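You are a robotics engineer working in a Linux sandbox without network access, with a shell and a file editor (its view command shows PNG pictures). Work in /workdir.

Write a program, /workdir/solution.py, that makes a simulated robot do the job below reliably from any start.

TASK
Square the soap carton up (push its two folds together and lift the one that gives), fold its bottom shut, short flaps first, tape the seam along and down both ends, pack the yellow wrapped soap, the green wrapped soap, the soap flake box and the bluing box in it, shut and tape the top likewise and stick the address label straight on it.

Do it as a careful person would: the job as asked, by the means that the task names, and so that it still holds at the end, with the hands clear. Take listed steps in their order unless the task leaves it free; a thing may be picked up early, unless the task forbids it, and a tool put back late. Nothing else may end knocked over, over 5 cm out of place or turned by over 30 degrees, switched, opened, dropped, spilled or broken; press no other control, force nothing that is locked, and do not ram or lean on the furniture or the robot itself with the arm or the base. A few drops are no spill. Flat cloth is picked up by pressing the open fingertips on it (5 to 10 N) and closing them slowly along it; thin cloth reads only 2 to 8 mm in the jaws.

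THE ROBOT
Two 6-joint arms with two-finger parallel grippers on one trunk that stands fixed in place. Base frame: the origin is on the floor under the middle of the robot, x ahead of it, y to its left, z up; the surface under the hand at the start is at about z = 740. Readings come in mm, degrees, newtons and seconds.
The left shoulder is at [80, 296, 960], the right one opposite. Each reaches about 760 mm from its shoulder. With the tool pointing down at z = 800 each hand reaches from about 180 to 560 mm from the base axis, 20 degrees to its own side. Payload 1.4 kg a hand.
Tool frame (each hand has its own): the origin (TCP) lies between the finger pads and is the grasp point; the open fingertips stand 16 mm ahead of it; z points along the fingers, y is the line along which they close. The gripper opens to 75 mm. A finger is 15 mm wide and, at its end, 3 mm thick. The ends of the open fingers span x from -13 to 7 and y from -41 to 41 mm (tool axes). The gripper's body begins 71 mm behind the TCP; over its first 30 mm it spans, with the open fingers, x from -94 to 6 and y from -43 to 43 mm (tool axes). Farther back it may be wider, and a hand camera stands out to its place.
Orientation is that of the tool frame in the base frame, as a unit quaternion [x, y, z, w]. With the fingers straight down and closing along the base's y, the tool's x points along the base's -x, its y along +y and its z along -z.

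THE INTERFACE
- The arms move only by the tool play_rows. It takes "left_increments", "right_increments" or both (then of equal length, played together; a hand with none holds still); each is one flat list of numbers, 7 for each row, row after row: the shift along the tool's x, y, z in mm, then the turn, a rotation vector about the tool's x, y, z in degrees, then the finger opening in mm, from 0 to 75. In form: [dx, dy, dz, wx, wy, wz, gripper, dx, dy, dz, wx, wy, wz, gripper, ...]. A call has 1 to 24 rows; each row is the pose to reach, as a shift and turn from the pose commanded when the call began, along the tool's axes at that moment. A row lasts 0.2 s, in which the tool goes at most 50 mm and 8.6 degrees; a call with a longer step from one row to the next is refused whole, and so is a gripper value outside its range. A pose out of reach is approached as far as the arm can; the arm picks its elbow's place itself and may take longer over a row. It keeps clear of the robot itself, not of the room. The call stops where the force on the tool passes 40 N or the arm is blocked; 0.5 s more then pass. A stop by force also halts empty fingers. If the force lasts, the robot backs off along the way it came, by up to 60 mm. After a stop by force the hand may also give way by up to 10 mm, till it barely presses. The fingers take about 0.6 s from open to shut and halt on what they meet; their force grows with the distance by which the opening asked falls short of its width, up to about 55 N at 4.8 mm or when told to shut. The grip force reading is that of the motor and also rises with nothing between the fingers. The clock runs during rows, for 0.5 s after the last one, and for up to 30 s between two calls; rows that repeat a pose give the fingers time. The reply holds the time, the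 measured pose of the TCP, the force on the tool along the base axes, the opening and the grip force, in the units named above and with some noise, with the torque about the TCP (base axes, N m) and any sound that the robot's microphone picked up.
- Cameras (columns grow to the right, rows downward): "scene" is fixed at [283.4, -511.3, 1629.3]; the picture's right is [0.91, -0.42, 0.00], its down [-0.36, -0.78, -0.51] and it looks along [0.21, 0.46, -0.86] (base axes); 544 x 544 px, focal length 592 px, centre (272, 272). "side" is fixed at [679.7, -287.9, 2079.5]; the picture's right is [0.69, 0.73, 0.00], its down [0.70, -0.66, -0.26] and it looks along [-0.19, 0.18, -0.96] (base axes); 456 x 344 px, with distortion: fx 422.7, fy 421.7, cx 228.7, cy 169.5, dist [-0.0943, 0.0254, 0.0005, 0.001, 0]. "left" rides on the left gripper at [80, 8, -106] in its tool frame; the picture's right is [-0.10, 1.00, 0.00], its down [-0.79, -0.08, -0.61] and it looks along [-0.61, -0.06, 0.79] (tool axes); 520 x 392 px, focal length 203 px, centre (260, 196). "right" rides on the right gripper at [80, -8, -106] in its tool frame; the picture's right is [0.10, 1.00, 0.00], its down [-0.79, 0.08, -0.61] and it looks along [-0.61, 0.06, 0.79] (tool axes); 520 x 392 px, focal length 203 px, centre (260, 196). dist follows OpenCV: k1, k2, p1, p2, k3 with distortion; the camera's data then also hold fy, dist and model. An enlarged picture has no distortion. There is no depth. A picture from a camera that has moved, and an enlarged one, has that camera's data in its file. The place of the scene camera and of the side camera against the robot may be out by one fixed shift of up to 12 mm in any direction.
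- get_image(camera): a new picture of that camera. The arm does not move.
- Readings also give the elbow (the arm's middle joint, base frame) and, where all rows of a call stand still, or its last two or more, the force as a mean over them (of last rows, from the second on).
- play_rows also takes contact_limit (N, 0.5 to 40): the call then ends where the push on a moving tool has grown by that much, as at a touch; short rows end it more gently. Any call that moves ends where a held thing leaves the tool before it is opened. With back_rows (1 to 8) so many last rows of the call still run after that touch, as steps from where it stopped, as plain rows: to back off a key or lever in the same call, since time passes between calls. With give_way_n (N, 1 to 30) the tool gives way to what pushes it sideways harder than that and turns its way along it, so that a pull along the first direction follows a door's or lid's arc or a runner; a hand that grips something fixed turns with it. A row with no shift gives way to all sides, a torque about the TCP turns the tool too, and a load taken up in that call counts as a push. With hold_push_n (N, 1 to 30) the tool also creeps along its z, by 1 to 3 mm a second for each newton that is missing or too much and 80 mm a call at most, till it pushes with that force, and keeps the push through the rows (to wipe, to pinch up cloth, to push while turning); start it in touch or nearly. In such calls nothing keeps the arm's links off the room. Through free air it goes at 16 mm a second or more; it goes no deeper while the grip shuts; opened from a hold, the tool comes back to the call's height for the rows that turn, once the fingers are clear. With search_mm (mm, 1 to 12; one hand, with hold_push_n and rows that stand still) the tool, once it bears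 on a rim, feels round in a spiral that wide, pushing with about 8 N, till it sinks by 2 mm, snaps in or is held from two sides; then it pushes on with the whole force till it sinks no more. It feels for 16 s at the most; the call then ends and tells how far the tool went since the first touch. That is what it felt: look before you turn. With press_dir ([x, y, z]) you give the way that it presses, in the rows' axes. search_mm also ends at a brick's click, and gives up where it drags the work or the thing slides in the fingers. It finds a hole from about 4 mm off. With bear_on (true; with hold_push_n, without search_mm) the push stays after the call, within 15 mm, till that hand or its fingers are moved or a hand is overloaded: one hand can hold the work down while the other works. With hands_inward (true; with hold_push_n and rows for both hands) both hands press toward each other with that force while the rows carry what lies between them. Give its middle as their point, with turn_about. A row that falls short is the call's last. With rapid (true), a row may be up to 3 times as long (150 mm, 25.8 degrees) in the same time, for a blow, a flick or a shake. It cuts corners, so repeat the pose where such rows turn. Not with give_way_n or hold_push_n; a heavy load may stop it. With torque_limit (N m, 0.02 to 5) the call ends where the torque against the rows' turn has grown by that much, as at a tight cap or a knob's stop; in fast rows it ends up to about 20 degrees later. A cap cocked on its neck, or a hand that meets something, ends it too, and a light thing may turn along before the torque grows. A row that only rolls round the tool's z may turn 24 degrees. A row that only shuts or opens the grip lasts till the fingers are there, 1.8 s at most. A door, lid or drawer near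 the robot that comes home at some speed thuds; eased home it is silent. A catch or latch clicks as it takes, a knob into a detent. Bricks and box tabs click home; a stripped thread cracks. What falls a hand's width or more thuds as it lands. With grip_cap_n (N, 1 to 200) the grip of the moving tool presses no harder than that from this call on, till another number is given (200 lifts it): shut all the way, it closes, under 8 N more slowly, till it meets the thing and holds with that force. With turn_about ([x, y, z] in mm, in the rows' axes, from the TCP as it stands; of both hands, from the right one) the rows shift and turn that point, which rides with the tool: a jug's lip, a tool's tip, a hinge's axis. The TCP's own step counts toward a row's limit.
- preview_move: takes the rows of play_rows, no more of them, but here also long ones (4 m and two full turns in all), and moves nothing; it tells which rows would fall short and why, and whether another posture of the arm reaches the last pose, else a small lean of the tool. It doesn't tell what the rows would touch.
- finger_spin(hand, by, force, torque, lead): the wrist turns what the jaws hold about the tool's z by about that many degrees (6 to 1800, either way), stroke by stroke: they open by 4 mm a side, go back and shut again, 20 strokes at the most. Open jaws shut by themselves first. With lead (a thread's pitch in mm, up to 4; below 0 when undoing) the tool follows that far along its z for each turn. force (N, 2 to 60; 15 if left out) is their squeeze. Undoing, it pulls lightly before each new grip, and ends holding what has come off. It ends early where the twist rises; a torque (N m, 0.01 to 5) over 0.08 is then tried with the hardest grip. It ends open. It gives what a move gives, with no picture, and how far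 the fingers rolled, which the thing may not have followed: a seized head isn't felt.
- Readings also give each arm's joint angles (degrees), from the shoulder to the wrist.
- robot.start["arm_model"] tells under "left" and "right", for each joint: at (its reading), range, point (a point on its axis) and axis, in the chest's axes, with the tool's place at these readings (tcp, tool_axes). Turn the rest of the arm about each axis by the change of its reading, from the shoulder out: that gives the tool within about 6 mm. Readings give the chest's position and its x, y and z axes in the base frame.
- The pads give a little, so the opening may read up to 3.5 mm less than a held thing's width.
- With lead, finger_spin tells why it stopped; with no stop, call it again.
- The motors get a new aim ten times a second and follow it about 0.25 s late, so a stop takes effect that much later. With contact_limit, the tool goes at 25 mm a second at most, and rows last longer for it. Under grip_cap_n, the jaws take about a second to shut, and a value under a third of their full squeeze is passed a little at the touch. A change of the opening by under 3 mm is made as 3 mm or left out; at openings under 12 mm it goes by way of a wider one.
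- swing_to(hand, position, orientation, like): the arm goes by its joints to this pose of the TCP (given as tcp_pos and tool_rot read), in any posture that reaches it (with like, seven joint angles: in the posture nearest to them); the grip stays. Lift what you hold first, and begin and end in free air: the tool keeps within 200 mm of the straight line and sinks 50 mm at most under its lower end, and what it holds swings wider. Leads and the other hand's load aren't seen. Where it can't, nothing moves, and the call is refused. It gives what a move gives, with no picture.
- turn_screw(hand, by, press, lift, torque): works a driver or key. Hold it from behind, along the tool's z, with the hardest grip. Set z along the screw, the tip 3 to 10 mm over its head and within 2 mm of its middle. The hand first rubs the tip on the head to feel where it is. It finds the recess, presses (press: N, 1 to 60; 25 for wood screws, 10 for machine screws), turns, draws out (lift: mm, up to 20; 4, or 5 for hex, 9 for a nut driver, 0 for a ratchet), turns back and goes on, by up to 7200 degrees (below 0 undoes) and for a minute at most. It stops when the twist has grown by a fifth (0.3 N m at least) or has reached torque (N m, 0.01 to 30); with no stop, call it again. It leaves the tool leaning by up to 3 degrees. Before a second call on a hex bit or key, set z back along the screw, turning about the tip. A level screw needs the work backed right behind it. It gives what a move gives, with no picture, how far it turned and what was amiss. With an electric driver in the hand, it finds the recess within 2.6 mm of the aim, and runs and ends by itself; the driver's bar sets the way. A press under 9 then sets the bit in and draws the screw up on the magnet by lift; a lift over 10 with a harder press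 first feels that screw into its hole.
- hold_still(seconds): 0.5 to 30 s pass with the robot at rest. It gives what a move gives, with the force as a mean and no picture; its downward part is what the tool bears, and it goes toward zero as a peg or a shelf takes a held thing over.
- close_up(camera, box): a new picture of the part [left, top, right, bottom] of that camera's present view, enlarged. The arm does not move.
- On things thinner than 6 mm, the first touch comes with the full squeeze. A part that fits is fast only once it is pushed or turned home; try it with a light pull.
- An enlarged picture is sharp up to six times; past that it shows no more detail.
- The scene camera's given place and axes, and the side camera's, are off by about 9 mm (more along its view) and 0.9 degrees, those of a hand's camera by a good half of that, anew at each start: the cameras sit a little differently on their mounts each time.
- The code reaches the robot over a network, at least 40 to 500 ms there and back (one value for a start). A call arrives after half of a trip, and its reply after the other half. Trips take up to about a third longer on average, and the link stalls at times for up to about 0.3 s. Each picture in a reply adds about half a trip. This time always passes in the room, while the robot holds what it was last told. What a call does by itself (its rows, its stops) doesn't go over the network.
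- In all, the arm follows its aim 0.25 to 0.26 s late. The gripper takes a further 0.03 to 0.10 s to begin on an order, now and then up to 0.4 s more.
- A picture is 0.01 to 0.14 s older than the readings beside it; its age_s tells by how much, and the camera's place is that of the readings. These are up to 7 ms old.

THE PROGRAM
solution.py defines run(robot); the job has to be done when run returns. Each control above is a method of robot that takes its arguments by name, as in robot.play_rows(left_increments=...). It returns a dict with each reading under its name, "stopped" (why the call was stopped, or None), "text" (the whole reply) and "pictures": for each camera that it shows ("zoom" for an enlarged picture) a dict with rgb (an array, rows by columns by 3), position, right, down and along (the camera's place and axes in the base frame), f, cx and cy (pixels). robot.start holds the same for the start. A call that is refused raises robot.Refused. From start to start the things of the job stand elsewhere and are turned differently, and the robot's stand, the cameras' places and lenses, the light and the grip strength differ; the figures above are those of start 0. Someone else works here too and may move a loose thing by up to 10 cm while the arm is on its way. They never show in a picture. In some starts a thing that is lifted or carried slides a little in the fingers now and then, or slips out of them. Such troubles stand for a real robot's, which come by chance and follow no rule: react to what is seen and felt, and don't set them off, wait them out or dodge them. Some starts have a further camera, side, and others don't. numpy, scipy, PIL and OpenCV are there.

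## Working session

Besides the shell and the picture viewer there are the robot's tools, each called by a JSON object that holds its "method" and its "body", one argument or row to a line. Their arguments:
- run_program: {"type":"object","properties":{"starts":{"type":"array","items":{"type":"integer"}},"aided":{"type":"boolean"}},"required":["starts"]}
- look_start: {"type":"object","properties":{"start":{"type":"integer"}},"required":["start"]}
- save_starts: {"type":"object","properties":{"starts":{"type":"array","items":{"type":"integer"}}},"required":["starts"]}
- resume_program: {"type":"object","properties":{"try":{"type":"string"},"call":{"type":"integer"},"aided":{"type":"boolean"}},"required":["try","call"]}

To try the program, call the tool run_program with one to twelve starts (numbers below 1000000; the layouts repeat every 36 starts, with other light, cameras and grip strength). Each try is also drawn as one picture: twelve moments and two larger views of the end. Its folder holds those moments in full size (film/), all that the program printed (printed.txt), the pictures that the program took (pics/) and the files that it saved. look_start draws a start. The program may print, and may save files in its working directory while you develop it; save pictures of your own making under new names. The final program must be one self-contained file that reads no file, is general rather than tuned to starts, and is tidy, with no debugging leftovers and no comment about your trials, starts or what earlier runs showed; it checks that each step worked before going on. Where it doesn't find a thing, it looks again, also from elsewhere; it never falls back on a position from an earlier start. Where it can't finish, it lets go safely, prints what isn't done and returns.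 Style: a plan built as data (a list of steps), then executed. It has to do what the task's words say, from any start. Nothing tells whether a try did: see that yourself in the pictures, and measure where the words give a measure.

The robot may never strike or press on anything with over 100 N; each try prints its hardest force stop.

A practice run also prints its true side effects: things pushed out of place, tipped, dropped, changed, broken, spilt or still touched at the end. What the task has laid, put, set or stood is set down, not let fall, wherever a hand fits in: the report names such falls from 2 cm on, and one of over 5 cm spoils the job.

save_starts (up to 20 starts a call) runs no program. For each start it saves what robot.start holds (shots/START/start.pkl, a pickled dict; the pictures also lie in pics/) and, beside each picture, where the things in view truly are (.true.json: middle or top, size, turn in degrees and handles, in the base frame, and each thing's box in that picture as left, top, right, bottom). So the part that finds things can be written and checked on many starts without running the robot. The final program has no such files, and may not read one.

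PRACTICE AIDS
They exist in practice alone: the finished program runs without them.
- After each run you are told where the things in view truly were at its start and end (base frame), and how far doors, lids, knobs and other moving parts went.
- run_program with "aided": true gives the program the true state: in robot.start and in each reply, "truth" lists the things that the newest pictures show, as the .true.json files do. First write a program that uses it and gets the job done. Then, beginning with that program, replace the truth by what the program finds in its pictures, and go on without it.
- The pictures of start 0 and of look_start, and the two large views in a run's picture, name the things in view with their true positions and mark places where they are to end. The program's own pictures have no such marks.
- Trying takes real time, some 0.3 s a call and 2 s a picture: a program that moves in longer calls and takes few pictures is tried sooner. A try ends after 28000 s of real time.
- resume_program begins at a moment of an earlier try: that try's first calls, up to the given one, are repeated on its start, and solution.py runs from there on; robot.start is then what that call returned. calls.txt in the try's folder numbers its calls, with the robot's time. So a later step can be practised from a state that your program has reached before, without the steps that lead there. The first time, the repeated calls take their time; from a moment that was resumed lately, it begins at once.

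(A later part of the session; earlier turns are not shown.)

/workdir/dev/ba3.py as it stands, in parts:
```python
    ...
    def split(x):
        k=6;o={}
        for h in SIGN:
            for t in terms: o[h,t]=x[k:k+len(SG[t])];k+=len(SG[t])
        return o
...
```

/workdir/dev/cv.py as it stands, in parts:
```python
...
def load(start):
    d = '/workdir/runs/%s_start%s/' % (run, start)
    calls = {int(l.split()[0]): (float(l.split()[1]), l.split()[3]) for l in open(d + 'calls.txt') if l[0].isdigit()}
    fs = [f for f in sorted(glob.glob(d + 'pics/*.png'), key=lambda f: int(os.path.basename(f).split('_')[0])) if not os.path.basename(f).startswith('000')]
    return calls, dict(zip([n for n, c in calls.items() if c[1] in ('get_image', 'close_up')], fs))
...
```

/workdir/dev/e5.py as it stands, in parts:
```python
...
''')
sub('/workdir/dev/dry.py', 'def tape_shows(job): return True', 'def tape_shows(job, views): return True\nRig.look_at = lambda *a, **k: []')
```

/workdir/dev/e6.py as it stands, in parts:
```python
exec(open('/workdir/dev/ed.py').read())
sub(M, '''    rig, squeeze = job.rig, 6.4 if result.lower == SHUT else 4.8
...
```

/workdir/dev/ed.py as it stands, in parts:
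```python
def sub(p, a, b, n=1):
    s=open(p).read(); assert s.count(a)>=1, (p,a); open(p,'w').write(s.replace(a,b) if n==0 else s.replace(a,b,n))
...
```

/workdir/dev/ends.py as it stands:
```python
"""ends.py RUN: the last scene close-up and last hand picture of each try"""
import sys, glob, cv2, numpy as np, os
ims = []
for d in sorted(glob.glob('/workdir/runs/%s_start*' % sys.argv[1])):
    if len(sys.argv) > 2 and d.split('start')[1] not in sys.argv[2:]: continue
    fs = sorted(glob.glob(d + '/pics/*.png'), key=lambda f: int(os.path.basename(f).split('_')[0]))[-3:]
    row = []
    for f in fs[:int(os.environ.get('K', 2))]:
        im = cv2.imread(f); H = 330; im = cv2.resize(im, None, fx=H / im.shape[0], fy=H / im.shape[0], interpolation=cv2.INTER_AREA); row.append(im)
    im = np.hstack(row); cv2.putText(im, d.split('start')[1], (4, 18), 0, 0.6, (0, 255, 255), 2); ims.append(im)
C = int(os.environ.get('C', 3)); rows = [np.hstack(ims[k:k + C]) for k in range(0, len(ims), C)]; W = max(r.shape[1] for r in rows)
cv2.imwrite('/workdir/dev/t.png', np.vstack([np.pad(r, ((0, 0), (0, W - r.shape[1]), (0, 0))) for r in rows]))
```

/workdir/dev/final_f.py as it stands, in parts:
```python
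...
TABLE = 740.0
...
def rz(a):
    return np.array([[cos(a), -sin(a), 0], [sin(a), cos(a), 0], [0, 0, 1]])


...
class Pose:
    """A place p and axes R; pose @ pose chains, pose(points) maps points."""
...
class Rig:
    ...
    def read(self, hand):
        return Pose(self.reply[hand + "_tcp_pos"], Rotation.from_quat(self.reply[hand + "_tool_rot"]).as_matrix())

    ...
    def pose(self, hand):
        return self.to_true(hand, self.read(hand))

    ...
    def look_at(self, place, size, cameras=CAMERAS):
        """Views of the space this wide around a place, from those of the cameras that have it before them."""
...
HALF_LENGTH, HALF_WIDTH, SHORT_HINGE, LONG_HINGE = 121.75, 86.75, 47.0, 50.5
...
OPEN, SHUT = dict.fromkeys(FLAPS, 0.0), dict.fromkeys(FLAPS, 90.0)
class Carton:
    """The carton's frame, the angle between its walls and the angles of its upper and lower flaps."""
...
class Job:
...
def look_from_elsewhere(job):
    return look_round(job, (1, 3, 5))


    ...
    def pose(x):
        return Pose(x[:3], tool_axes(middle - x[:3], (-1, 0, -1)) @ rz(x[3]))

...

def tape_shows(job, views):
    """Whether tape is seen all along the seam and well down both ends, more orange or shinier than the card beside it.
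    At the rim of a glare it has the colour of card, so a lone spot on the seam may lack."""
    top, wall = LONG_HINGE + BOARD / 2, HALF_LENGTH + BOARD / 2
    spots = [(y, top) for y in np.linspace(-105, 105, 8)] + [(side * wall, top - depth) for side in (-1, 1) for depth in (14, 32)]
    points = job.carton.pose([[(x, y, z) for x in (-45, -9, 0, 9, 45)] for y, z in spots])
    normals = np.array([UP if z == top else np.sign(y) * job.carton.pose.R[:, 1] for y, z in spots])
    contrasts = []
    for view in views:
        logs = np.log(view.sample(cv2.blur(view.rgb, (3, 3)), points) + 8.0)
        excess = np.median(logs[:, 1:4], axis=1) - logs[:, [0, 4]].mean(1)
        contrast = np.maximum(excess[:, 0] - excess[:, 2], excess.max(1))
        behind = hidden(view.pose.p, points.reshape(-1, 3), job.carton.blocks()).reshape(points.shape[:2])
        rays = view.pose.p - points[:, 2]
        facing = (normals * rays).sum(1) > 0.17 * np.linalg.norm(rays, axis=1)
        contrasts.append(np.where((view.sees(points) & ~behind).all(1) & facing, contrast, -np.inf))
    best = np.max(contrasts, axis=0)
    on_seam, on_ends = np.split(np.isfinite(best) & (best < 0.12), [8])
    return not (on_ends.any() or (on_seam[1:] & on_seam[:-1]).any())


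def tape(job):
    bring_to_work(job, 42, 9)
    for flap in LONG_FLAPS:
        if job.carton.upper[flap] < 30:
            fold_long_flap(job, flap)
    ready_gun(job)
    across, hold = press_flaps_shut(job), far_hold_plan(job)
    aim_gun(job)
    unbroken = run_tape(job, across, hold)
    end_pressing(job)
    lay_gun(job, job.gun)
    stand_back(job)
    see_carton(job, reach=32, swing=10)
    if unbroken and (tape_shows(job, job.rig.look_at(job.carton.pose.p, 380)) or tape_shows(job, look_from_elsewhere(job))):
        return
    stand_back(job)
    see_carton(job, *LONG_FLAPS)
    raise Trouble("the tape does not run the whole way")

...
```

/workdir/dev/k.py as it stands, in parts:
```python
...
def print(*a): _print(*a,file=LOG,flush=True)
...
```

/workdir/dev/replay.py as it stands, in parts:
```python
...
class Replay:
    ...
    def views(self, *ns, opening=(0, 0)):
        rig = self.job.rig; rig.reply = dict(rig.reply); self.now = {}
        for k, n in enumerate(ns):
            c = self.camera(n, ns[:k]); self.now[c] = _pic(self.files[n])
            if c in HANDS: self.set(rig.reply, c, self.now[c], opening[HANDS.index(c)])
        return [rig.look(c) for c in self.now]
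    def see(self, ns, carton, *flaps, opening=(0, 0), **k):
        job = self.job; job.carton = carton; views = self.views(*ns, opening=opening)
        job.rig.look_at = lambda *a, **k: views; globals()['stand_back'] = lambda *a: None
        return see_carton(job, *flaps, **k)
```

```bash
cd /workdir; export OMP_NUM_THREADS=1 OPENBLAS_NUM_THREADS=1; cat > dev/e9.py <<'E'
exec(open('/workdir/dev/ed.py').read())
p='/workdir/src/o_tape.py'
sub(p,'''def tape_shows(job, views):
    """Whether tape is seen all along the seam and well down both ends, more orange or shinier than the card beside it.
    At the rim of a glare it has the colour of card, so a lone spot on the seam may lack."""''','''def tape_gaps(job, views):
    """Whether the seam, and whether an end, is seen bare: tape is more orange or shinier than the card beside it.
    At the rim of a glare it has the colour of card, so a lone spot on the seam does not count."""''')
sub(p,'''    return not (on_ends.any() or (on_seam[1:] & on_seam[:-1]).any())
''','''    return (on_seam[1:] & on_seam[:-1]).any(), on_ends.any()


def tape_shows(job):
    """The ends are judged from close by; a seam that seems bare is also looked at from elsewhere, out of any glare."""
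    bare_seam, bare_end = tape_gaps(job, job.rig.look_at(job.carton.pose.p, 380))
    return not (bare_end or bare_seam and tape_gaps(job, look_from_elsewhere(job))[0])
''')
sub(p,'''    if unbroken and (tape_shows(job, job.rig.look_at(job.carton.pose.p, 380)) or tape_shows(job, look_from_elsewhere(job))):''','''    if unbroken and tape_shows(job):''')
E
python3 dev/e9.py; grep -rn "tape_shows" src dev/dry.py dev/lib.py; cat mk; sed -n 1,200p dev/dry.py | grep -n "tape" 
cat > dev/tc.py <<'E'
exec(open('/workdir/dev/replay.py').read())
R=Replay('092_start1080'); job=R.job
globals()['log']=lambda *a,**k: print(*a)
c=Carton(Pose((412,-180,TABLE+LONG_HINGE), rz(35)), 90, dict(SHUT), dict(SHUT))
print(R.see((530,531,532), c, reach=90, swing=20, opening=(75,75)), job.carton.pose.p)
first=R.views(533,534,535, opening=(75,75))
print(tape_gaps(job, first))
print(tape_gaps(job, R.views(537,538,539, opening=(75,75))+R.views(541,542, opening=(75,75))+R.views(545,546, opening=(75,75))))
job.rig.look_at=lambda *a,**k: first
print('shows', tape_shows(job))
E
./mkfinal; timeout 60 python3 dev/tc.py 2>&1 | tail; diff solution.py dev/final_f.py
```

```text
src/o_tape.py:246:def tape_shows(job):
src/o_tape.py:265:    if unbroken and tape_shows(job):
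dev/dry.py:77:def tape_shows(job, views): return True
#!/bin/sh
cd /workdir; cat src/[a-y]_*.py dev/dbg.py "$@" > solution.py; python3 -m py_compile solution.py; date +%T
49:                        if c.min()<3 and not (c.argmin()<len(FINGER_BALLS)*2 and (n[:6] in s.what or n=='gun' and 'tape' in s.what or n=='feeder' and 'label' in s.what or n in GOODS and (s.what in ('make room','bring the goods within reach') or s.what.startswith('pack')))): s.flag('%s~%s'%(h[0],n[:7])+('(%d)@%s'%(c.argmin()-2*len(FINGER_BALLS),where()) if V else ''),c.min())
77:def tape_shows(job, views): return True
unused attr angle 331
2860 solution.py
11:29:56
28.96912429226367 [ 425.  -191.5  790.5]
  tape s [ 36  44  51  53  53  60  62  63  80  77 -99 -99] l [ 15  28  49  70  84  87  74  44 -99 -99   1   3] r [ 42  30  26  20  26  22  19  18 -99 -99 -99 -99]
(np.False_, np.True_)
  tape s [-99 -99 -99 -99 -99 -99 -99 -99 -99 -99 -99 -99] l [-99 -99 -99 -99 -99 -99 -99 -99 -99 -99 -99 -99] r [-99 -99 -99 -99 -99 -99  54  60 -99 -99 -99 -99] l [ 28  24 -99 -99 -99 -99 -99 -99 -99 -99 -99 -99] r [-99 -99 -99 -99  61  30  24  27 -99 -99 -99 -99] l [-99 -99 -99 -99 -99 -99 -99 -99 -99 -99 -99 -99] r [-99 -99 -99  47  53  58  67  69 -99 -99 -99 -99]
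(np.False_, np.False_)
  tape s [ 36  44  51  53  53  60  62  63  80  77 -99 -99] l [ 15  28  49  70  84  87  74  44 -99 -99   1   3] r [ 42  30  26  20  26  22  19  18 -99 -99 -99 -99]
shows False
2615,2617c2615,2617
< def tape_gaps(job, views):
<     """Whether the seam, and whether an end, is seen bare: tape is more orange or shinier than the card beside it.
<     At the rim of a glare it has the colour of card, so a lone spot on the seam does not count."""
---
> def tape_shows(job, views):
>     """Whether tape is seen all along the seam and well down both ends, more orange or shinier than the card beside it.
>     At the rim of a glare it has the colour of card, so a lone spot on the seam may lack."""
2633,2639c2633
<     return (on_seam[1:] & on_seam[:-1]).any(), on_ends.any()
< 
< 
< def tape_shows(job):
<     """The ends are judged from close by; a seam that seems bare is also looked at from elsewhere, out of any glare."""
<     bare_seam, bare_end = tape_gaps(job, job.rig.look_at(job.carton.pose.p, 380))
<     return not (bare_end or bare_seam and tape_gaps(job, look_from_elsewhere(job))[0])
---
>     return not (on_ends.any() or (on_seam[1:] & on_seam[:-1]).any())
2655c2649
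<     if unbroken and tape_shows(job):
---
>     if unbroken and (tape_shows(job, job.rig.look_at(job.carton.pose.p, 380)) or tape_shows(job, look_from_elsewhere(job))):
```

```bash
cd /workdir; export OMP_NUM_THREADS=1 OPENBLAS_NUM_THREADS=1; cat > dev/e9.py <<'E'
exec(open('/workdir/dev/ed.py').read())
p='/workdir/src/o_tape.py'
sub(p,'''    bare_seam, bare_end = tape_gaps(job, job.rig.look_at(job.carton.pose.p, 380))
    return not (bare_end or bare_seam and tape_gaps(job, look_from_elsewhere(job))[0])
''','''    views = job.rig.look_at(job.carton.pose.p, 380)
    bare_seam, bare_end = tape_gaps(job, views)
    if bare_seam and not bare_end:
        bare_seam = tape_gaps(job, views + look_from_elsewhere(job))[0]
    return not (bare_seam or bare_end)
''')
sub('/workdir/dev/dry.py','def tape_shows(job, views): return True','def tape_shows(job): return True')
E
python3 dev/e9.py; cat >> dev/tc.py <<'E'
good=[v for v in first if v.camera!='left']
job.rig.look_at=lambda *a,**k: good
print('without the view of the bare end', tape_shows(job))
other=R.views(537,538,539, opening=(75,75))
globals()['look_from_elsewhere']=lambda job: other
old=tape_gaps; n=[0]
def tape_gaps(job, views):
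    n[0]+=1; r=old(job, views); return (True, False) if n[0]==1 else r
print('seam fallback path', tape_shows(job), n)
E
./mkfinal; timeout 60 python3 dev/tc.py 2>&1 | grep -v '^  tape'; cp solution.py dev/final_g.py; sed -n '/^def tape_shows/,/^    raise Trouble("the tape does not run/p' solution.py; python3 -c "import solution; print(solution.run)"
```

```text
unused attr angle 331
2863 solution.py
11:30:20
28.96912429226367 [ 425.  -191.5  790.5]
(np.False_, np.True_)
(np.False_, np.False_)
shows False
without the view of the bare end True
seam fallback path True [2]
def tape_shows(job):
    """The ends are judged from close by; a seam that seems bare is also looked at from elsewhere, out of any glare."""
    views = job.rig.look_at(job.carton.pose.p, 380)
    bare_seam, bare_end = tape_gaps(job, views)
    if bare_seam and not bare_end:
        bare_seam = tape_gaps(job, views + look_from_elsewhere(job))[0]
    return not (bare_seam or bare_end)


def tape(job):
    bring_to_work(job, 42, 9)
    for flap in LONG_FLAPS:
        if job.carton.upper[flap] < 30:
            fold_long_flap(job, flap)
    ready_gun(job)
    across, hold = press_flaps_shut(job), far_hold_plan(job)
    aim_gun(job)
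    unbroken = run_tape(job, across, hold)
    end_pressing(job)
    lay_gun(job, job.gun)
    stand_back(job)
    see_carton(job, reach=32, swing=10)
    if unbroken and tape_shows(job):
        return
    stand_back(job)
    see_carton(job, *LONG_FLAPS)
    raise Trouble("the tape does not run the whole way")
<function run at 0x7f4534f39c60>
```

{"method": "run_program", "body": {
  "starts": [1088,1089,1090,1091,1092]
}}

```text
start 1088: the program ran to its end; ended at 1228 s after 647 calls; force stops 0; side effects: none; picture: runs/093_start1088/film.png
truly, at the start (base frame, mm): wrapped soap middle [360.0, 79.0, 759.0], turned -116.0 degrees; soap carton inside top [476.0, -158.0, 828.0], turned -88.0 degrees; wrapped soap middle [385.0, 241.0, 759.0], turned 67.0 degrees; soap flake box middle [520.0, 44.0, 759.0], turned 157.0 degrees; bluing box middle [549.0, 241.0, 756.0], turned 148.0 degrees; address label middle [665.0, 124.0, 815.0], turned -72.0 degrees; soap carton left bottom flap middle [429.0, -125.0, 749.0], turned to 0.0 degrees (shut 90.0, open 0.0); soap carton front bottom flap middle [426.0, -160.0, 742.0], turned to 0.0 degrees (shut 90.0, open 0.0); soap carton left wall middle [519.0, -121.0, 749.0], turned to 2.0 degrees (shut 90.0, open 0.0); soap carton back bottom flap middle [432.0, -330.0, 752.0], turned to 0.0 degrees (shut 90.0, open 0.0); soap carton right bottom flap middle [438.0, -365.0, 745.0], turned to -0.0 degrees (shut 90.0, open 0.0); soap carton back wall middle [526.0, -326.0, 752.0], turned to 178.0 degrees (shut 90.0, open 0.0); soap carton left top flap middle [609.0, -118.0, 749.0], turned to 0.0 degrees (shut 90.0, open 0.0); soap carton front top flap middle [614.0, -153.0, 742.0], turned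 to 0.0 degrees (shut 90.0, open 0.0); soap carton right wall middle [527.0, -362.0, 745.0], turned to 2.0 degrees (shut 90.0, open 0.0); soap carton back top flap middle [620.0, -323.0, 752.0], turned to 0.0 degrees (shut 90.0, open 0.0)
truly, at the end (base frame, mm): soap carton middle [504.0, -146.0, 792.0], turned -54.0 degrees; wrapped soap middle [475.0, -190.0, 765.0], turned 127.0 degrees; soap carton inside top [434.0, -197.0, 748.0], turned -54.0 degrees; wrapped soap middle [414.0, -230.0, 765.0], turned -55.0 degrees; soap flake box middle [472.0, -189.0, 803.0], turned -54.0 degrees; bluing box middle [418.0, -235.0, 800.0], turned -55.0 degrees; address label middle [403.0, -225.0, 845.0], turned -143.0 degrees; soap carton back wall middle [364.0, -248.0, 792.0], turned to 90.0 degrees (shut 90.0, open 0.0); soap carton back top flap middle [399.0, -223.0, 843.0], turned to 90.2 degrees (shut 90.0, open 0.0); soap carton right top flap middle [480.0, -261.0, 839.0], turned to 89.9 degrees (shut 90.0, open 0.0); soap carton back bottom flap middle [399.0, -223.0, 742.0], turned to 90.0 degrees (shut 90.0, open 0.0); soap carton left top flap middle [387.0, -132.0, 828.0], turned to 104.5 degrees (shut 90.0, open 0.0); soap carton right wall middle [506.0, -296.0, 792.0], turned to 90.0 degrees (shut 90.0, open 0.0); soap carton front top flap middle [469.0, -171.0, 843.0], turned to 90.2 degrees (shut 90.0, open 0.0); soap carton left wall middle [362.0, -99.0, 792.0], turned to 90.0 degrees (shut 90.0, open 0.0); soap carton left bottom flap middle [387.0, -133.0, 751.0], turned to 97.6 degrees (shut 90.0, open 0.0)
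truly, parts that move: soap carton left bottom flap turns from 90 (shut) to 0 (open) degrees: 0 at the start, 0 to 172 on the way, 97.6 at the end; soap carton front bottom flap turns from 90 (shut) to 0 (open) degrees: 0 at the start, 0 to 91 on the way, 90 at the end; soap carton left wall turns from 90 (shut) to 0 (open) degrees: 2 at the start, 2 to 134.6 on the way, 90 at the end; soap carton back bottom flap turns from 90 (shut) to 0 (open) degrees: 0 at the start, -0.5 to 90.7 on the way, 90 at the end; soap carton right bottom flap turns from 90 (shut) to 0 (open) degrees: -0 at the start, -0 to 172 on the way, 89.7 at the end; soap carton back wall turns from 90 (shut) to 0 (open) degrees: 178 at the start, 45.4 to 178 on the way, 90 at the end; soap carton left top flap turns from 90 (shut) to 0 (open) degrees: 0 at the start, 0 to 172 on the way, 104.5 at the end; soap carton front top flap turns from 90 (shut) to 0 (open) degrees: 0 at the start, -2.3 to 90.3 on the way, 90.2 at the end
turn it upright: stopped: stopped in row 4 (left hand): the arm was blocked; the commanded pose is now the measured one
The carton is packed, taped and labelled.

start 1089: the program ran to its end; ended at 1290 s after 603 calls; force stops 0; side effects: none; picture: runs/093_start1089/film.png
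truly, at the start (base frame, mm): soap carton middle [456.0, -147.0, 742.0], turned -94.0 degrees; wrapped soap middle [289.0, 44.0, 759.0], turned 93.0 degrees; soap carton inside top [411.0, -144.0, 828.0], turned -94.0 degrees; wrapped soap middle [386.0, 211.0, 759.0], turned -83.0 degrees; soap flake box middle [418.0, 79.0, 759.0], turned -52.0 degrees; bluing box middle [492.0, 260.0, 756.0], turned -152.0 degrees; address label middle [605.0, 70.0, 815.0], turned -85.0 degrees; soap carton left bottom flap middle [368.0, -106.0, 749.0], turned to 0.0 degrees (shut 90.0, open 0.0); soap carton front bottom flap middle [362.0, -141.0, 742.0], turned to 0.0 degrees (shut 90.0, open 0.0); soap carton left wall middle [458.0, -112.0, 749.0], turned to 2.0 degrees (shut 90.0, open 0.0); soap carton back bottom flap middle [351.0, -310.0, 752.0], turned to 0.0 degrees (shut 90.0, open 0.0); soap carton right bottom flap middle [353.0, -345.0, 745.0], turned to -0.0 degrees (shut 90.0, open 0.0); soap carton back wall middle [445.0, -316.0, 752.0], turned to 178.0 degrees (shut 90.0, open 0.0); soap carton left top flap middle [548.0, -117.0, 749.0], turned to 0.0 degrees (shut 90.0, open 0.0); soap carton front top flap middle [549.0, -153.0, 742.0], turned to 0.0 degrees (shut 90.0, open 0.0); soap carton right wall middle [443.0, -351.0, 745.0], turned to 2.0 degrees (shut 90.0, open 0.0)
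truly, at the end (base frame, mm): wrapped soap middle [461.0, -180.0, 765.0], turned -54.0 degrees; soap carton inside top [420.0, -186.0, 748.0], turned -56.0 degrees; wrapped soap middle [402.0, -222.0, 765.0], turned -56.0 degrees; soap flake box middle [461.0, -180.0, 803.0], turned 124.0 degrees; bluing box middle [403.0, -221.0, 800.0], turned -54.0 degrees; address label middle [388.0, -211.0, 845.0], turned -145.0 degrees; soap carton back wall middle [350.0, -239.0, 792.0], turned to 91.4 degrees (shut 90.0, open 0.0); soap carton back top flap middle [386.0, -214.0, 843.0], turned to 90.1 degrees (shut 90.0, open 0.0); soap carton right top flap middle [465.0, -253.0, 839.0], turned to 89.9 degrees (shut 90.0, open 0.0); soap carton back bottom flap middle [386.0, -214.0, 742.0], turned to 90.0 degrees (shut 90.0, open 0.0); soap carton left top flap middle [376.0, -121.0, 828.0], turned to 105.0 degrees (shut 90.0, open 0.0); soap carton right wall middle [490.0, -288.0, 792.0], turned to 88.6 degrees (shut 90.0, open 0.0); soap carton front top flap middle [456.0, -162.0, 843.0], turned to 90.1 degrees (shut 90.0, open 0.0); soap carton left wall middle [352.0, -88.0, 792.0], turned to 88.6 degrees (shut 90.0, open 0.0); soap carton left bottom flap middle [377.0, -122.0, 752.0], turned to 98.2 degrees (shut 90.0, open 0.0); soap carton front bottom flap middle [456.0, -162.0, 742.0], turned to 90.0 degrees (shut 90.0, open 0.0)
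truly, parts that move: soap carton left bottom flap turns from 90 (shut) to 0 (open) degrees: 0 at the start, 0 to 172 on the way, 98.2 at the end; soap carton front bottom flap turns from 90 (shut) to 0 (open) degrees: 0 at the start, -1.3 to 90.7 on the way, 90 at the end; soap carton left wall turns from 90 (shut) to 0 (open) degrees: 2 at the start, 2 to 134.9 on the way, 88.6 at the end; soap carton back bottom flap turns from 90 (shut) to 0 (open) degrees: 0 at the start, 0 to 90.7 on the way, 90 at the end; soap carton right bottom flap turns from 90 (shut) to 0 (open) degrees: -0 at the start, -0 to 172 on the way, 89.7 at the end; soap carton back wall turns from 90 (shut) to 0 (open) degrees: 178 at the start, 45.1 to 178 on the way, 91.4 at the end; soap carton left top flap turns from 90 (shut) to 0 (open) degrees: 0 at the start, 0 to 172 on the way, 105 at the end; soap carton front top flap turns from 90 (shut) to 0 (open) degrees: 0 at the start, -2 to 90.2 on the way, 90.1 at the end
make room: the fingers missed the soap flake box
The carton is packed, taped and labelled.

start 1090: the program ran to its end; ended at 1146 s after 588 calls; force stops 0; side effects: none; picture: runs/093_start1090/film.png
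truly, at the start (base frame, mm): soap carton middle [408.0, -214.0, 742.0], turned -79.0 degrees; wrapped soap middle [333.0, 8.0, 759.0], turned 3.0 degrees; soap carton inside top [364.0, -223.0, 828.0], turned -79.0 degrees; wrapped soap middle [439.0, 243.0, 759.0], turned -163.0 degrees; soap flake box middle [377.0, 78.0, 759.0], turned -2.0 degrees; bluing box middle [494.0, 135.0, 756.0], turned -26.0 degrees; address label middle [616.0, 109.0, 815.0], turned -69.0 degrees; soap carton left wall middle [401.0, -180.0, 749.0], turned to 2.0 degrees (shut 90.0, open 0.0); soap carton left bottom flap middle [313.0, -197.0, 749.0], turned to 0.0 degrees (shut 90.0, open 0.0); soap carton front bottom flap middle [316.0, -233.0, 742.0], turned to 0.0 degrees (shut 90.0, open 0.0); soap carton left top flap middle [489.0, -162.0, 749.0], turned to 0.0 degrees (shut 90.0, open 0.0); soap carton front top flap middle [500.0, -195.0, 742.0], turned to 0.0 degrees (shut 90.0, open 0.0); soap carton back wall middle [442.0, -381.0, 752.0], turned to 178.0 degrees (shut 90.0, open 0.0); soap carton back bottom flap middle [350.0, -399.0, 752.0], turned to 0.0 degrees (shut 90.0, open 0.0); soap carton back top flap middle [534.0, -362.0, 752.0], turned to 0.0 degrees (shut 90.0, open 0.0); carton leaflet middle [791.0, -223.0, 873.0], turned -89.0 degrees
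truly, at the end (base frame, mm): soap carton middle [490.0, -121.0, 792.0], turned -56.0 degrees; wrapped soap middle [455.0, -169.0, 765.0], turned -56.0 degrees; soap carton inside top [418.0, -169.0, 748.0], turned -56.0 degrees; wrapped soap middle [396.0, -204.0, 765.0], turned 124.0 degrees; soap flake box middle [456.0, -164.0, 803.0], turned -56.0 degrees; bluing box middle [396.0, -206.0, 800.0], turned 125.0 degrees; address label middle [379.0, -190.0, 845.0], turned -147.0 degrees; soap carton back wall middle [349.0, -223.0, 792.0], turned to 92.3 degrees (shut 90.0, open 0.0); soap carton back top flap middle [385.0, -199.0, 843.0], turned to 90.1 degrees (shut 90.0, open 0.0); soap carton right top flap middle [462.0, -238.0, 839.0], turned to 89.9 degrees (shut 90.0, open 0.0); soap carton back bottom flap middle [385.0, -199.0, 742.0], turned to 90.0 degrees (shut 90.0, open 0.0); soap carton right wall middle [487.0, -273.0, 792.0], turned to 87.7 degrees (shut 90.0, open 0.0); soap carton left top flap middle [376.0, -105.0, 828.0], turned to 104.9 degrees (shut 90.0, open 0.0); soap carton front top flap middle [454.0, -145.0, 843.0], turned to 90.1 degrees (shut 90.0, open 0.0); soap carton left wall middle [352.0, -71.0, 792.0], turned to 87.7 degrees (shut 90.0, open 0.0); soap carton left bottom flap middle [377.0, -106.0, 751.0], turned to 97.7 degrees (shut 90.0, open 0.0)
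truly, parts that move: soap carton left wall turns from 90 (shut) to 0 (open) degrees: 2 at the start, 2 to 134.9 on the way, 87.7 at the end; soap carton left bottom flap turns from 90 (shut) to 0 (open) degrees: 0 at the start, 0 to 172 on the way, 97.7 at the end; soap carton front bottom flap turns from 90 (shut) to 0 (open) degrees: 0 at the start, -0.7 to 90.6 on the way, 90 at the end; soap carton left top flap turns from 90 (shut) to 0 (open) degrees: 0 at the start, 0 to 172 on the way, 104.9 at the end; soap carton front top flap turns from 90 (shut) to 0 (open) degrees: 0 at the start, 0 to 90.3 on the way, 90.1 at the end; soap carton back wall turns from 90 (shut) to 0 (open) degrees: 178 at the start, 45.1 to 178 on the way, 92.3 at the end; soap carton back bottom flap turns from 90 (shut) to 0 (open) degrees: 0 at the start, -0.7 to 90.6 on the way, 90 at the end; soap carton back top flap turns from 90 (shut) to 0 (open) degrees: 0 at the start, -1.8 to 90.3 on the way, 90.1 at the end
tape the bottom: the tape gun has been moved
The carton is packed, taped and labelled.

start 1091: the program ran to its end; ended at 1275 s after 610 calls; force stops 0; side effects: none; picture: runs/093_start1091/film.png
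truly, at the start (base frame, mm): wrapped soap middle [379.0, -20.0, 759.0], turned -178.0 degrees; soap carton inside top [356.0, -197.0, 828.0], turned -83.0 degrees; wrapped soap middle [381.0, 127.0, 759.0], turned 53.0 degrees; soap flake box middle [527.0, 180.0, 759.0], turned -106.0 degrees; bluing box middle [551.0, 59.0, 756.0], turned 83.0 degrees; address label middle [663.0, -14.0, 815.0], turned -78.0 degrees; soap carton left bottom flap middle [307.0, -168.0, 749.0], turned to 0.0 degrees (shut 90.0, open 0.0); soap carton front bottom flap middle [307.0, -204.0, 742.0], turned to 0.0 degrees (shut 90.0, open 0.0); soap carton left wall middle [396.0, -157.0, 749.0], turned to 2.0 degrees (shut 90.0, open 0.0); soap carton left top flap middle [485.0, -146.0, 749.0], turned to 0.0 degrees (shut 90.0, open 0.0); soap carton back bottom flap middle [329.0, -372.0, 752.0], turned to 0.0 degrees (shut 90.0, open 0.0); soap carton front top flap middle [493.0, -180.0, 742.0], turned to 0.0 degrees (shut 90.0, open 0.0); soap carton back wall middle [422.0, -360.0, 752.0], turned to 178.0 degrees (shut 90.0, open 0.0); soap carton back top flap middle [515.0, -349.0, 752.0], turned to 0.0 degrees (shut 90.0, open 0.0)
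truly, at the end (base frame, mm): soap carton middle [517.0, -137.0, 792.0], turned -59.0 degrees; wrapped soap middle [482.0, -181.0, 765.0], turned 122.0 degrees; soap carton inside top [442.0, -181.0, 748.0], turned -59.0 degrees; wrapped soap middle [422.0, -216.0, 765.0], turned -59.0 degrees; soap flake box middle [481.0, -178.0, 803.0], turned 121.0 degrees; bluing box middle [421.0, -216.0, 800.0], turned 122.0 degrees; address label middle [408.0, -213.0, 845.0], turned -150.0 degrees; soap carton back wall middle [370.0, -230.0, 792.0], turned to 91.4 degrees (shut 90.0, open 0.0); soap carton back top flap middle [407.0, -207.0, 843.0], turned to 90.1 degrees (shut 90.0, open 0.0); soap carton right top flap middle [483.0, -251.0, 839.0], turned to 89.9 degrees (shut 90.0, open 0.0); soap carton back bottom flap middle [407.0, -207.0, 742.0], turned to 90.0 degrees (shut 90.0, open 0.0); soap carton right wall middle [506.0, -288.0, 792.0], turned to 88.6 degrees (shut 90.0, open 0.0); soap carton left top flap middle [403.0, -114.0, 828.0], turned to 105.1 degrees (shut 90.0, open 0.0); soap carton front top flap middle [480.0, -159.0, 843.0], turned to 90.1 degrees (shut 90.0, open 0.0); soap carton left wall middle [381.0, -79.0, 792.0], turned to 88.6 degrees (shut 90.0, open 0.0); soap carton left bottom flap middle [403.0, -115.0, 752.0], turned to 98.1 degrees (shut 90.0, open 0.0)
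truly, parts that move: soap carton left bottom flap turns from 90 (shut) to 0 (open) degrees: 0 at the start, 0 to 172 on the way, 98.1 at the end; soap carton front bottom flap turns from 90 (shut) to 0 (open) degrees: 0 at the start, -0.7 to 90.7 on the way, 90 at the end; soap carton left wall turns from 90 (shut) to 0 (open) degrees: 2 at the start, 2 to 135 on the way, 88.6 at the end; soap carton left top flap turns from 90 (shut) to 0 (open) degrees: 0 at the start, 0 to 172 on the way, 105.1 at the end; soap carton back bottom flap turns from 90 (shut) to 0 (open) degrees: 0 at the start, 0 to 90.4 on the way, 90 at the end; soap carton front top flap turns from 90 (shut) to 0 (open) degrees: 0 at the start, 0 to 90.3 on the way, 90.1 at the end; soap carton back wall turns from 90 (shut) to 0 (open) degrees: 178 at the start, 45 to 178 on the way, 91.4 at the end; soap carton back top flap turns from 90 (shut) to 0 (open) degrees: 0 at the start, 0 to 90.3 on the way, 90.1 at the end
The carton is packed, taped and labelled.

start 1092: the program ran to its end; ended at 1179 s after 660 calls; force stops 0; side effects: none; picture: runs/093_start1092/film.png
truly, at the start (base frame, mm): soap carton middle [498.0, -208.0, 742.0], turned -104.0 degrees; wrapped soap middle [320.0, -39.0, 759.0], turned 27.0 degrees; soap carton inside top [454.0, -197.0, 828.0], turned -104.0 degrees; wrapped soap middle [345.0, 158.0, 759.0], turned -39.0 degrees; soap flake box middle [445.0, -9.0, 759.0], turned -17.0 degrees; bluing box middle [488.0, 88.0, 756.0], turned 65.0 degrees; address label middle [594.0, 69.0, 815.0], turned -105.0 degrees; soap carton left bottom flap middle [419.0, -152.0, 749.0], turned to 0.0 degrees (shut 90.0, open 0.0); soap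 carton front bottom flap middle [407.0, -185.0, 742.0], turned to 0.0 degrees (shut 90.0, open 0.0); soap carton back bottom flap middle [365.0, -349.0, 752.0], turned to 0.0 degrees (shut 90.0, open 0.0); soap carton left wall middle [506.0, -174.0, 749.0], turned to 2.0 degrees (shut 90.0, open 0.0); soap carton right bottom flap middle [360.0, -384.0, 745.0], turned to -0.0 degrees (shut 90.0, open 0.0); soap carton back wall middle [456.0, -372.0, 752.0], turned to 178.0 degrees (shut 90.0, open 0.0); soap carton right wall middle [447.0, -407.0, 745.0], turned to 2.0 degrees (shut 90.0, open 0.0); soap carton left top flap middle [594.0, -196.0, 749.0], turned to 0.0 degrees (shut 90.0, open 0.0); soap carton front top flap middle [589.0, -231.0, 742.0], turned to 0.0 degrees (shut 90.0, open 0.0)
truly, at the end (base frame, mm): soap carton middle [482.0, -152.0, 792.0], turned -56.0 degrees; wrapped soap middle [453.0, -193.0, 765.0], turned 128.0 degrees; wrapped soap middle [393.0, -238.0, 765.0], turned 126.0 degrees; soap flake box middle [450.0, -193.0, 803.0], turned 125.0 degrees; bluing box middle [393.0, -237.0, 800.0], turned -55.0 degrees; address label middle [375.0, -221.0, 845.0], turned -148.0 degrees; soap carton back wall middle [343.0, -256.0, 792.0], turned to 92.3 degrees (shut 90.0, open 0.0); soap carton back top flap middle [378.0, -231.0, 843.0], turned to 90.1 degrees (shut 90.0, open 0.0); soap carton right top flap middle [456.0, -270.0, 839.0], turned to 89.9 degrees (shut 90.0, open 0.0); soap carton back bottom flap middle [378.0, -231.0, 742.0], turned to 90.0 degrees (shut 90.0, open 0.0); soap carton left top flap middle [368.0, -137.0, 828.0], turned to 104.7 degrees (shut 90.0, open 0.0); soap carton right wall middle [481.0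, -304.0, 792.0], turned to 87.7 degrees (shut 90.0, open 0.0); soap carton front top flap middle [446.0, -177.0, 843.0], turned to 90.1 degrees (shut 90.0, open 0.0); soap carton left wall middle [343.0, -103.0, 792.0], turned to 87.7 degrees (shut 90.0, open 0.0); soap carton left bottom flap middle [369.0, -138.0, 751.0], turned to 97.3 degrees (shut 90.0, open 0.0); soap carton front bottom flap middle [446.0, -177.0, 742.0], turned to 90.0 degrees (shut 90.0, open 0.0)
truly, parts that move: soap carton left bottom flap turns from 90 (shut) to 0 (open) degrees: 0 at the start, 0 to 172 on the way, 97.3 at the end; soap carton front bottom flap turns from 90 (shut) to 0 (open) degrees: 0 at the start, -1.8 to 90.6 on the way, 90 at the end; soap carton back bottom flap turns from 90 (shut) to 0 (open) degrees: 0 at the start, -2.1 to 90.4 on the way, 90 at the end; soap carton left wall turns from 90 (shut) to 0 (open) degrees: 2 at the start, 2 to 135 on the way, 87.7 at the end; soap carton right bottom flap turns from 90 (shut) to 0 (open) degrees: -0 at the start, -0 to 172 on the way, 89.7 at the end; soap carton back wall turns from 90 (shut) to 0 (open) degrees: 178 at the start, 45 to 178 on the way, 92.3 at the end; soap carton right wall turns from 90 (shut) to 0 (open) degrees: 2 at the start, 2 to 135 on the way, 87.7 at the end; soap carton left top flap turns from 90 (shut) to 0 (open) degrees: 0 at the start, 0 to 172 on the way, 104.7 at the end
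square the carton up: stopped: stopped in row 10 (right hand): the arm was blocked (hand on something outside); the commanded pose is now the measured one
The carton is packed, taped and labelled.
```

```bash
cd /workdir; C=2 python3 dev/ends.py 093
```

```text
(no output)
```

View /workdir/dev/t.png

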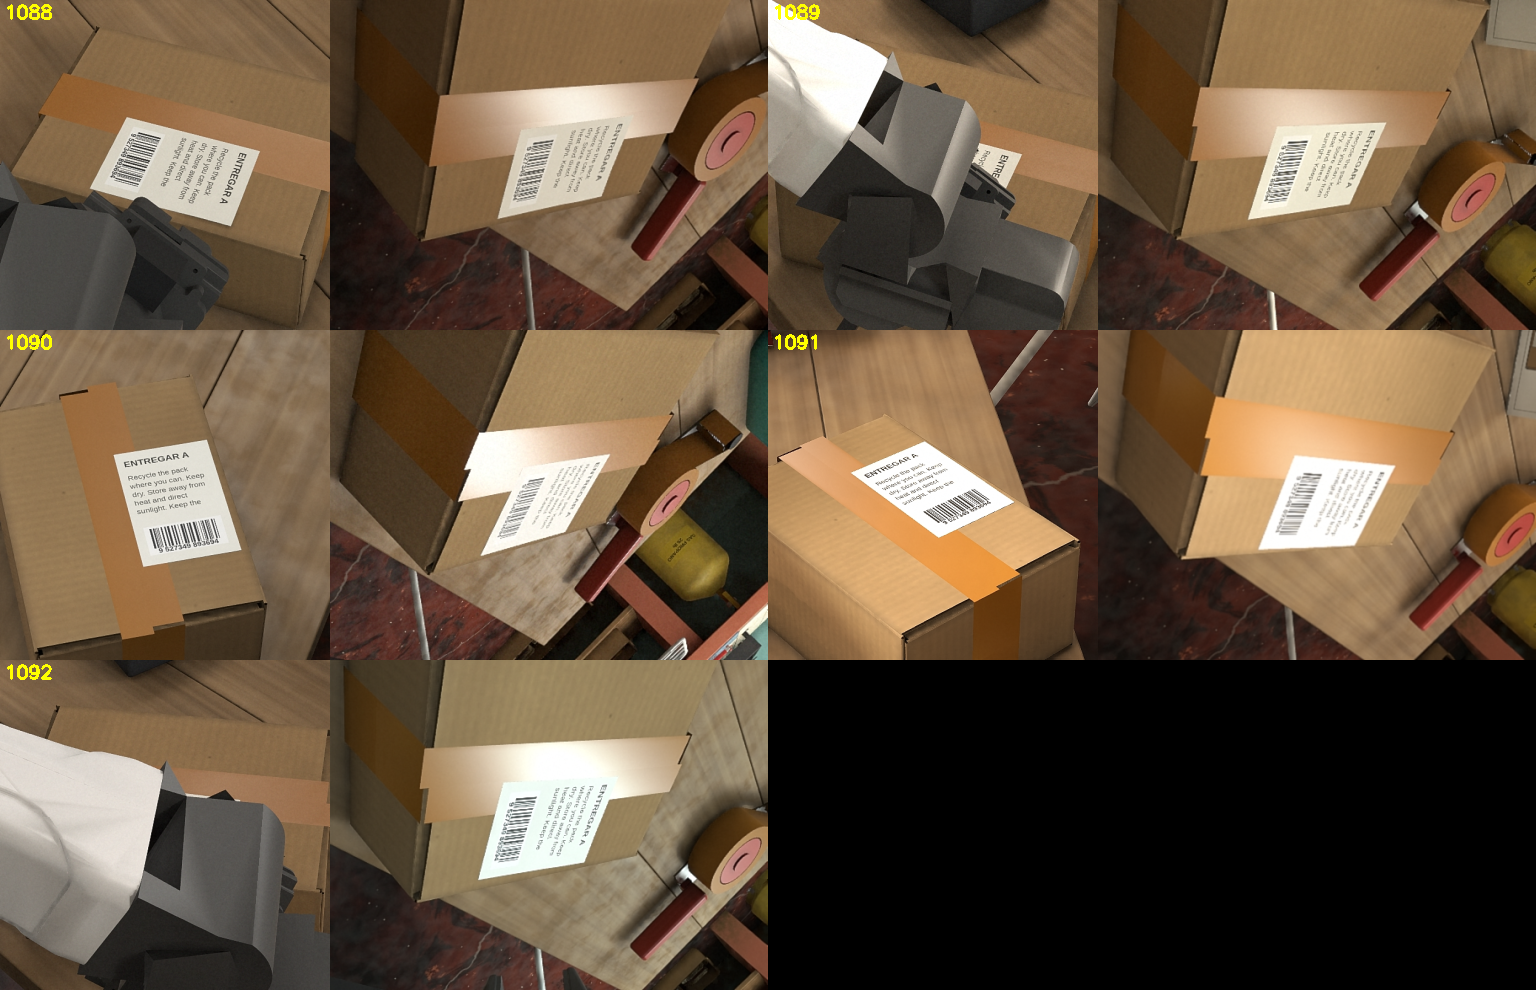

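```bash
cd /workdir; python3 - <<'E'
import cv2, numpy as np, glob, os, json
ims=[]
for s in (1088,1089,1090,1091,1092):
    d='runs/093_start%d/'%s
    fs=sorted(glob.glob(d+'pics/*.png'), key=lambda f:int(os.path.basename(f).split('_')[0]))
    scene=json.load(open(d+'pics/000_scene.json'))['position']
    zs=[f for f in fs if np.linalg.norm(np.subtract(json.load(open(f[:-4]+'.json'))['position'],scene))<2]
    row=[cv2.resize(cv2.imread(f),(280,280),interpolation=cv2.INTER_AREA) for f in zs[-6:]]
    im=np.hstack(row); cv2.putText(im,str(s),(4,18),0,0.6,(0,255,255),2); ims.append(im)
cv2.imwrite('dev/t.png',np.vstack(ims))
E
cmp solution.py runs/093_start1092/solution.py && echo "same file as tried"; grep -nE "DEV|open\(|truth|pickle|start[0-9]|trial|imwrite" solution.py | head; grep -nE "^(import|from) " solution.py; sed -n '/^def run(/,$p' solution.py
```

```text
same file as tried
7:import functools
8:import itertools
9:import math
10:import re
12:import cv2
13:import numpy as np
14:from scipy.spatial.distance import cdist
15:from scipy.spatial.transform import Rotation
def run(robot):
    job = Job(robot)
    for number, (what, step, *arguments) in enumerate(PLAN):
        for _ in range(TRIES):
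            if not job.mishaps and attempt(what, step, job, *arguments):
                break
            if attempt("let go", let_go, job) and job.carton:
                attempt("look again", look_again, job)
        else:
            print("Not done:", "; ".join(later[0] for later in PLAN[number:]))
            return
    print("The carton is packed, taped and labelled.")
```

View /workdir/dev/t.png

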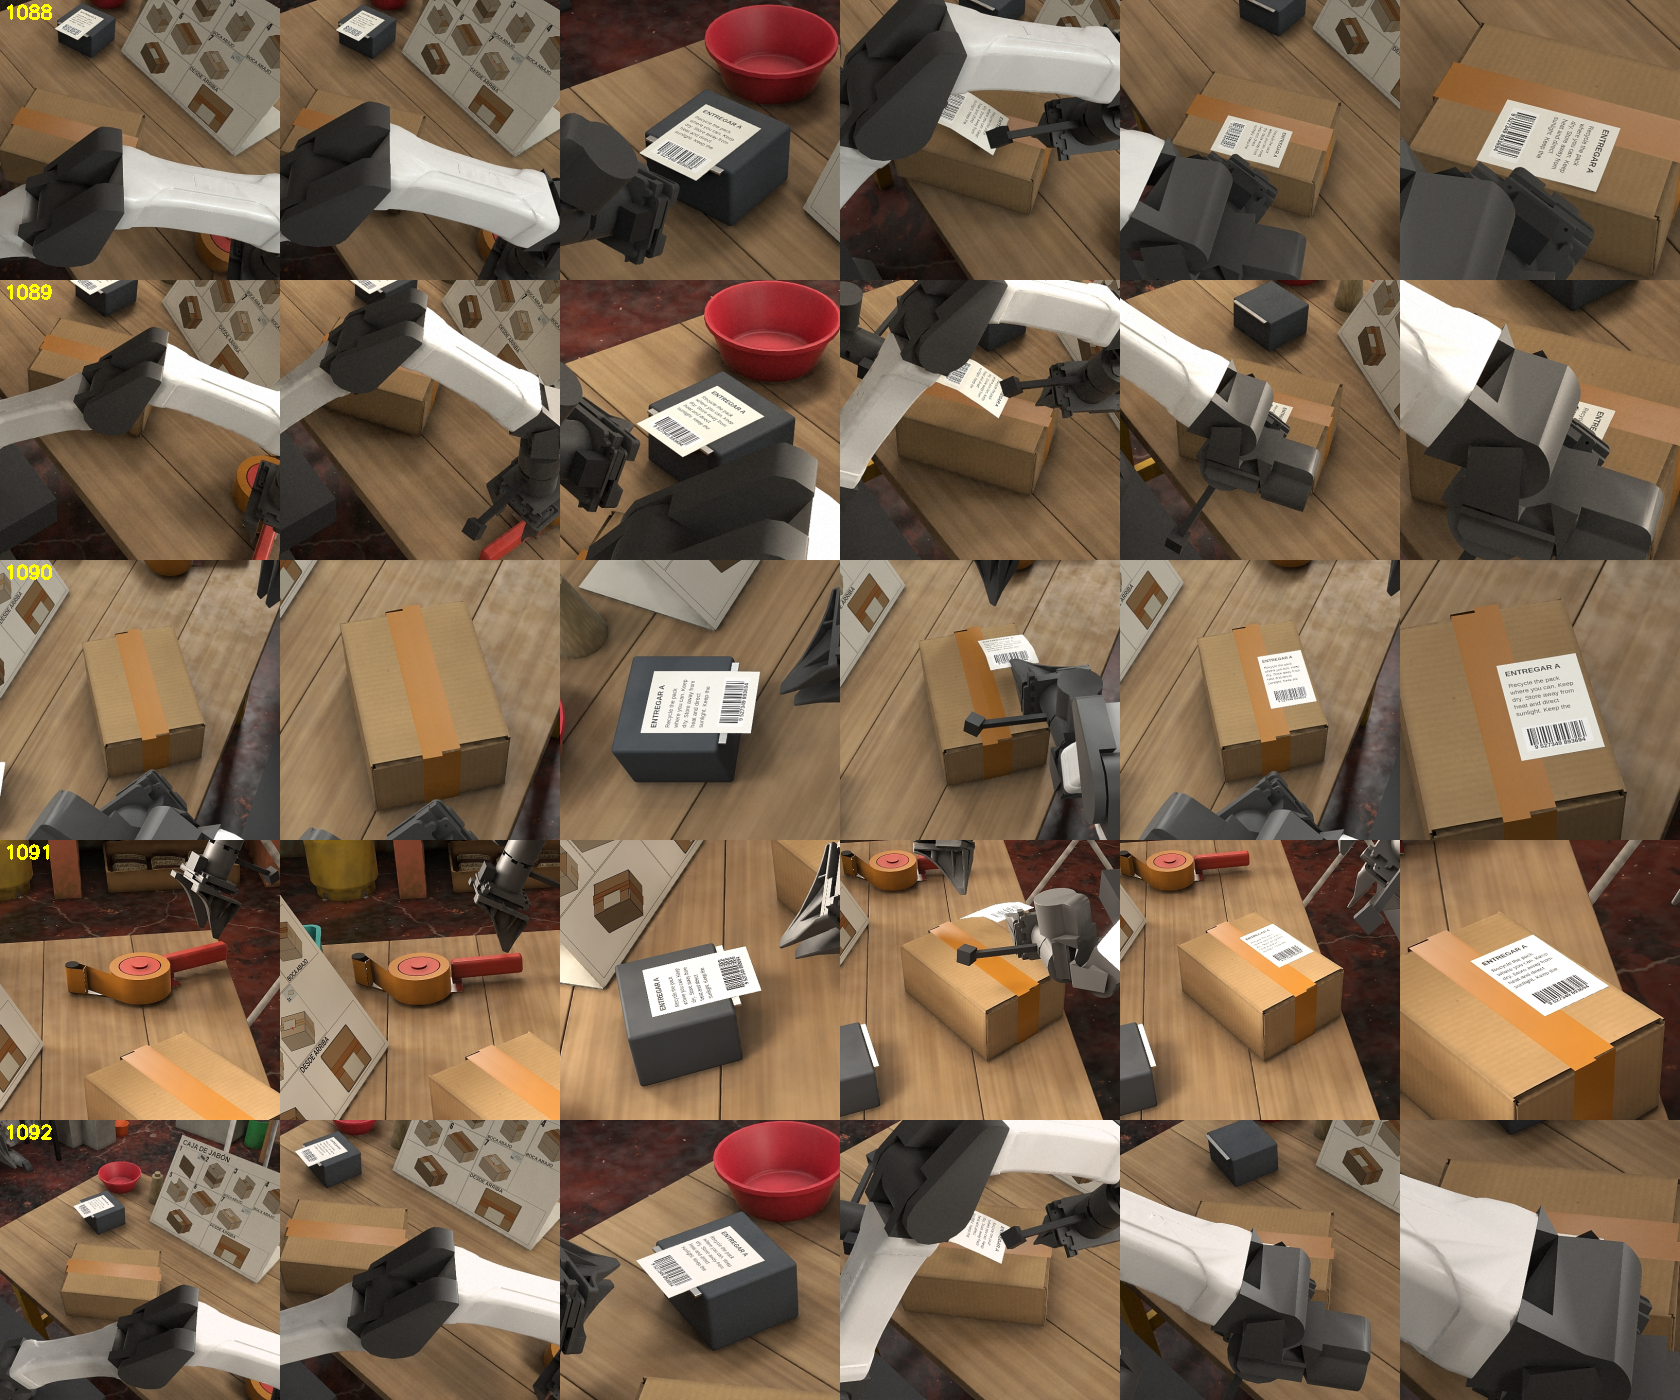

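```bash
cd /workdir; python3 - <<'E'
import cv2, numpy as np, glob, os, json
ims=[]
for s in (1090,1091,1092):
    d='runs/093_start%d/'%s
    fs=sorted(glob.glob(d+'pics/*.png'), key=lambda f:int(os.path.basename(f).split('_')[0]))
    scene=json.load(open(d+'pics/000_scene.json'))['position']
    P=lambda f: json.load(open(f[:-4]+'.json'))['position']
    zs=[f for f in fs[-40:] if np.linalg.norm(np.subtract(P(f),scene))>2 and P(f)[1]<-260]
    print(s,[(os.path.basename(f),np.round(P(f)).tolist()) for f in zs[-8:]])
    zs=sorted(zs[-9:], key=lambda f:P(f)[1]-0.7*P(f)[0])[:4]
    row=[cv2.resize(cv2.imread(f),(440,332),interpolation=cv2.INTER_AREA) for f in zs]
    im=np.hstack(row); im=np.pad(im,((0,0),(0,1760-im.shape[1]),(0,0))); cv2.putText(im,str(s),(4,18),0,0.6,(0,255,255),2); ims.append(im)
cv2.imwrite('dev/t.png',np.vstack(ims))
E
```

```text
1090 [('552_right.png', [502.0, -626.0, 959.0]), ('562_right.png', [512.0, -624.0, 889.0]), ('566_right.png', [436.0, -398.0, 916.0]), ('600_zoom.png', [143.0, -418.0, 950.0]), ('603_zoom.png', [143.0, -418.0, 950.0]), ('617_right.png', [353.0, -326.0, 1014.0]), ('637_zoom.png', [144.0, -420.0, 951.0]), ('640_zoom.png', [144.0, -420.0, 951.0])]
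1091 [('570_right.png', [447.0, -414.0, 920.0]), ('603_zoom.png', [143.0, -424.0, 949.0]), ('606_zoom.png', [143.0, -424.0, 949.0]), ('609_right.png', [223.0, -787.0, 884.0]), ('626_right.png', [309.0, -721.0, 881.0]), ('640_right.png', [367.0, -334.0, 1009.0]), ('661_zoom.png', [144.0, -425.0, 948.0]), ('664_zoom.png', [144.0, -425.0, 948.0])]
1092 [('618_right.png', [438.0, -422.0, 914.0]), ('651_zoom.png', [127.0, -420.0, 962.0]), ('654_zoom.png', [127.0, -420.0, 962.0]), ('657_right.png', [231.0, -757.0, 928.0]), ('672_right.png', [275.0, -688.0, 923.0]), ('687_right.png', [347.0, -345.0, 1016.0]), ('708_zoom.png', [128.0, -420.0, 962.0]), ('711_zoom.png', [128.0, -420.0, 962.0])]
```

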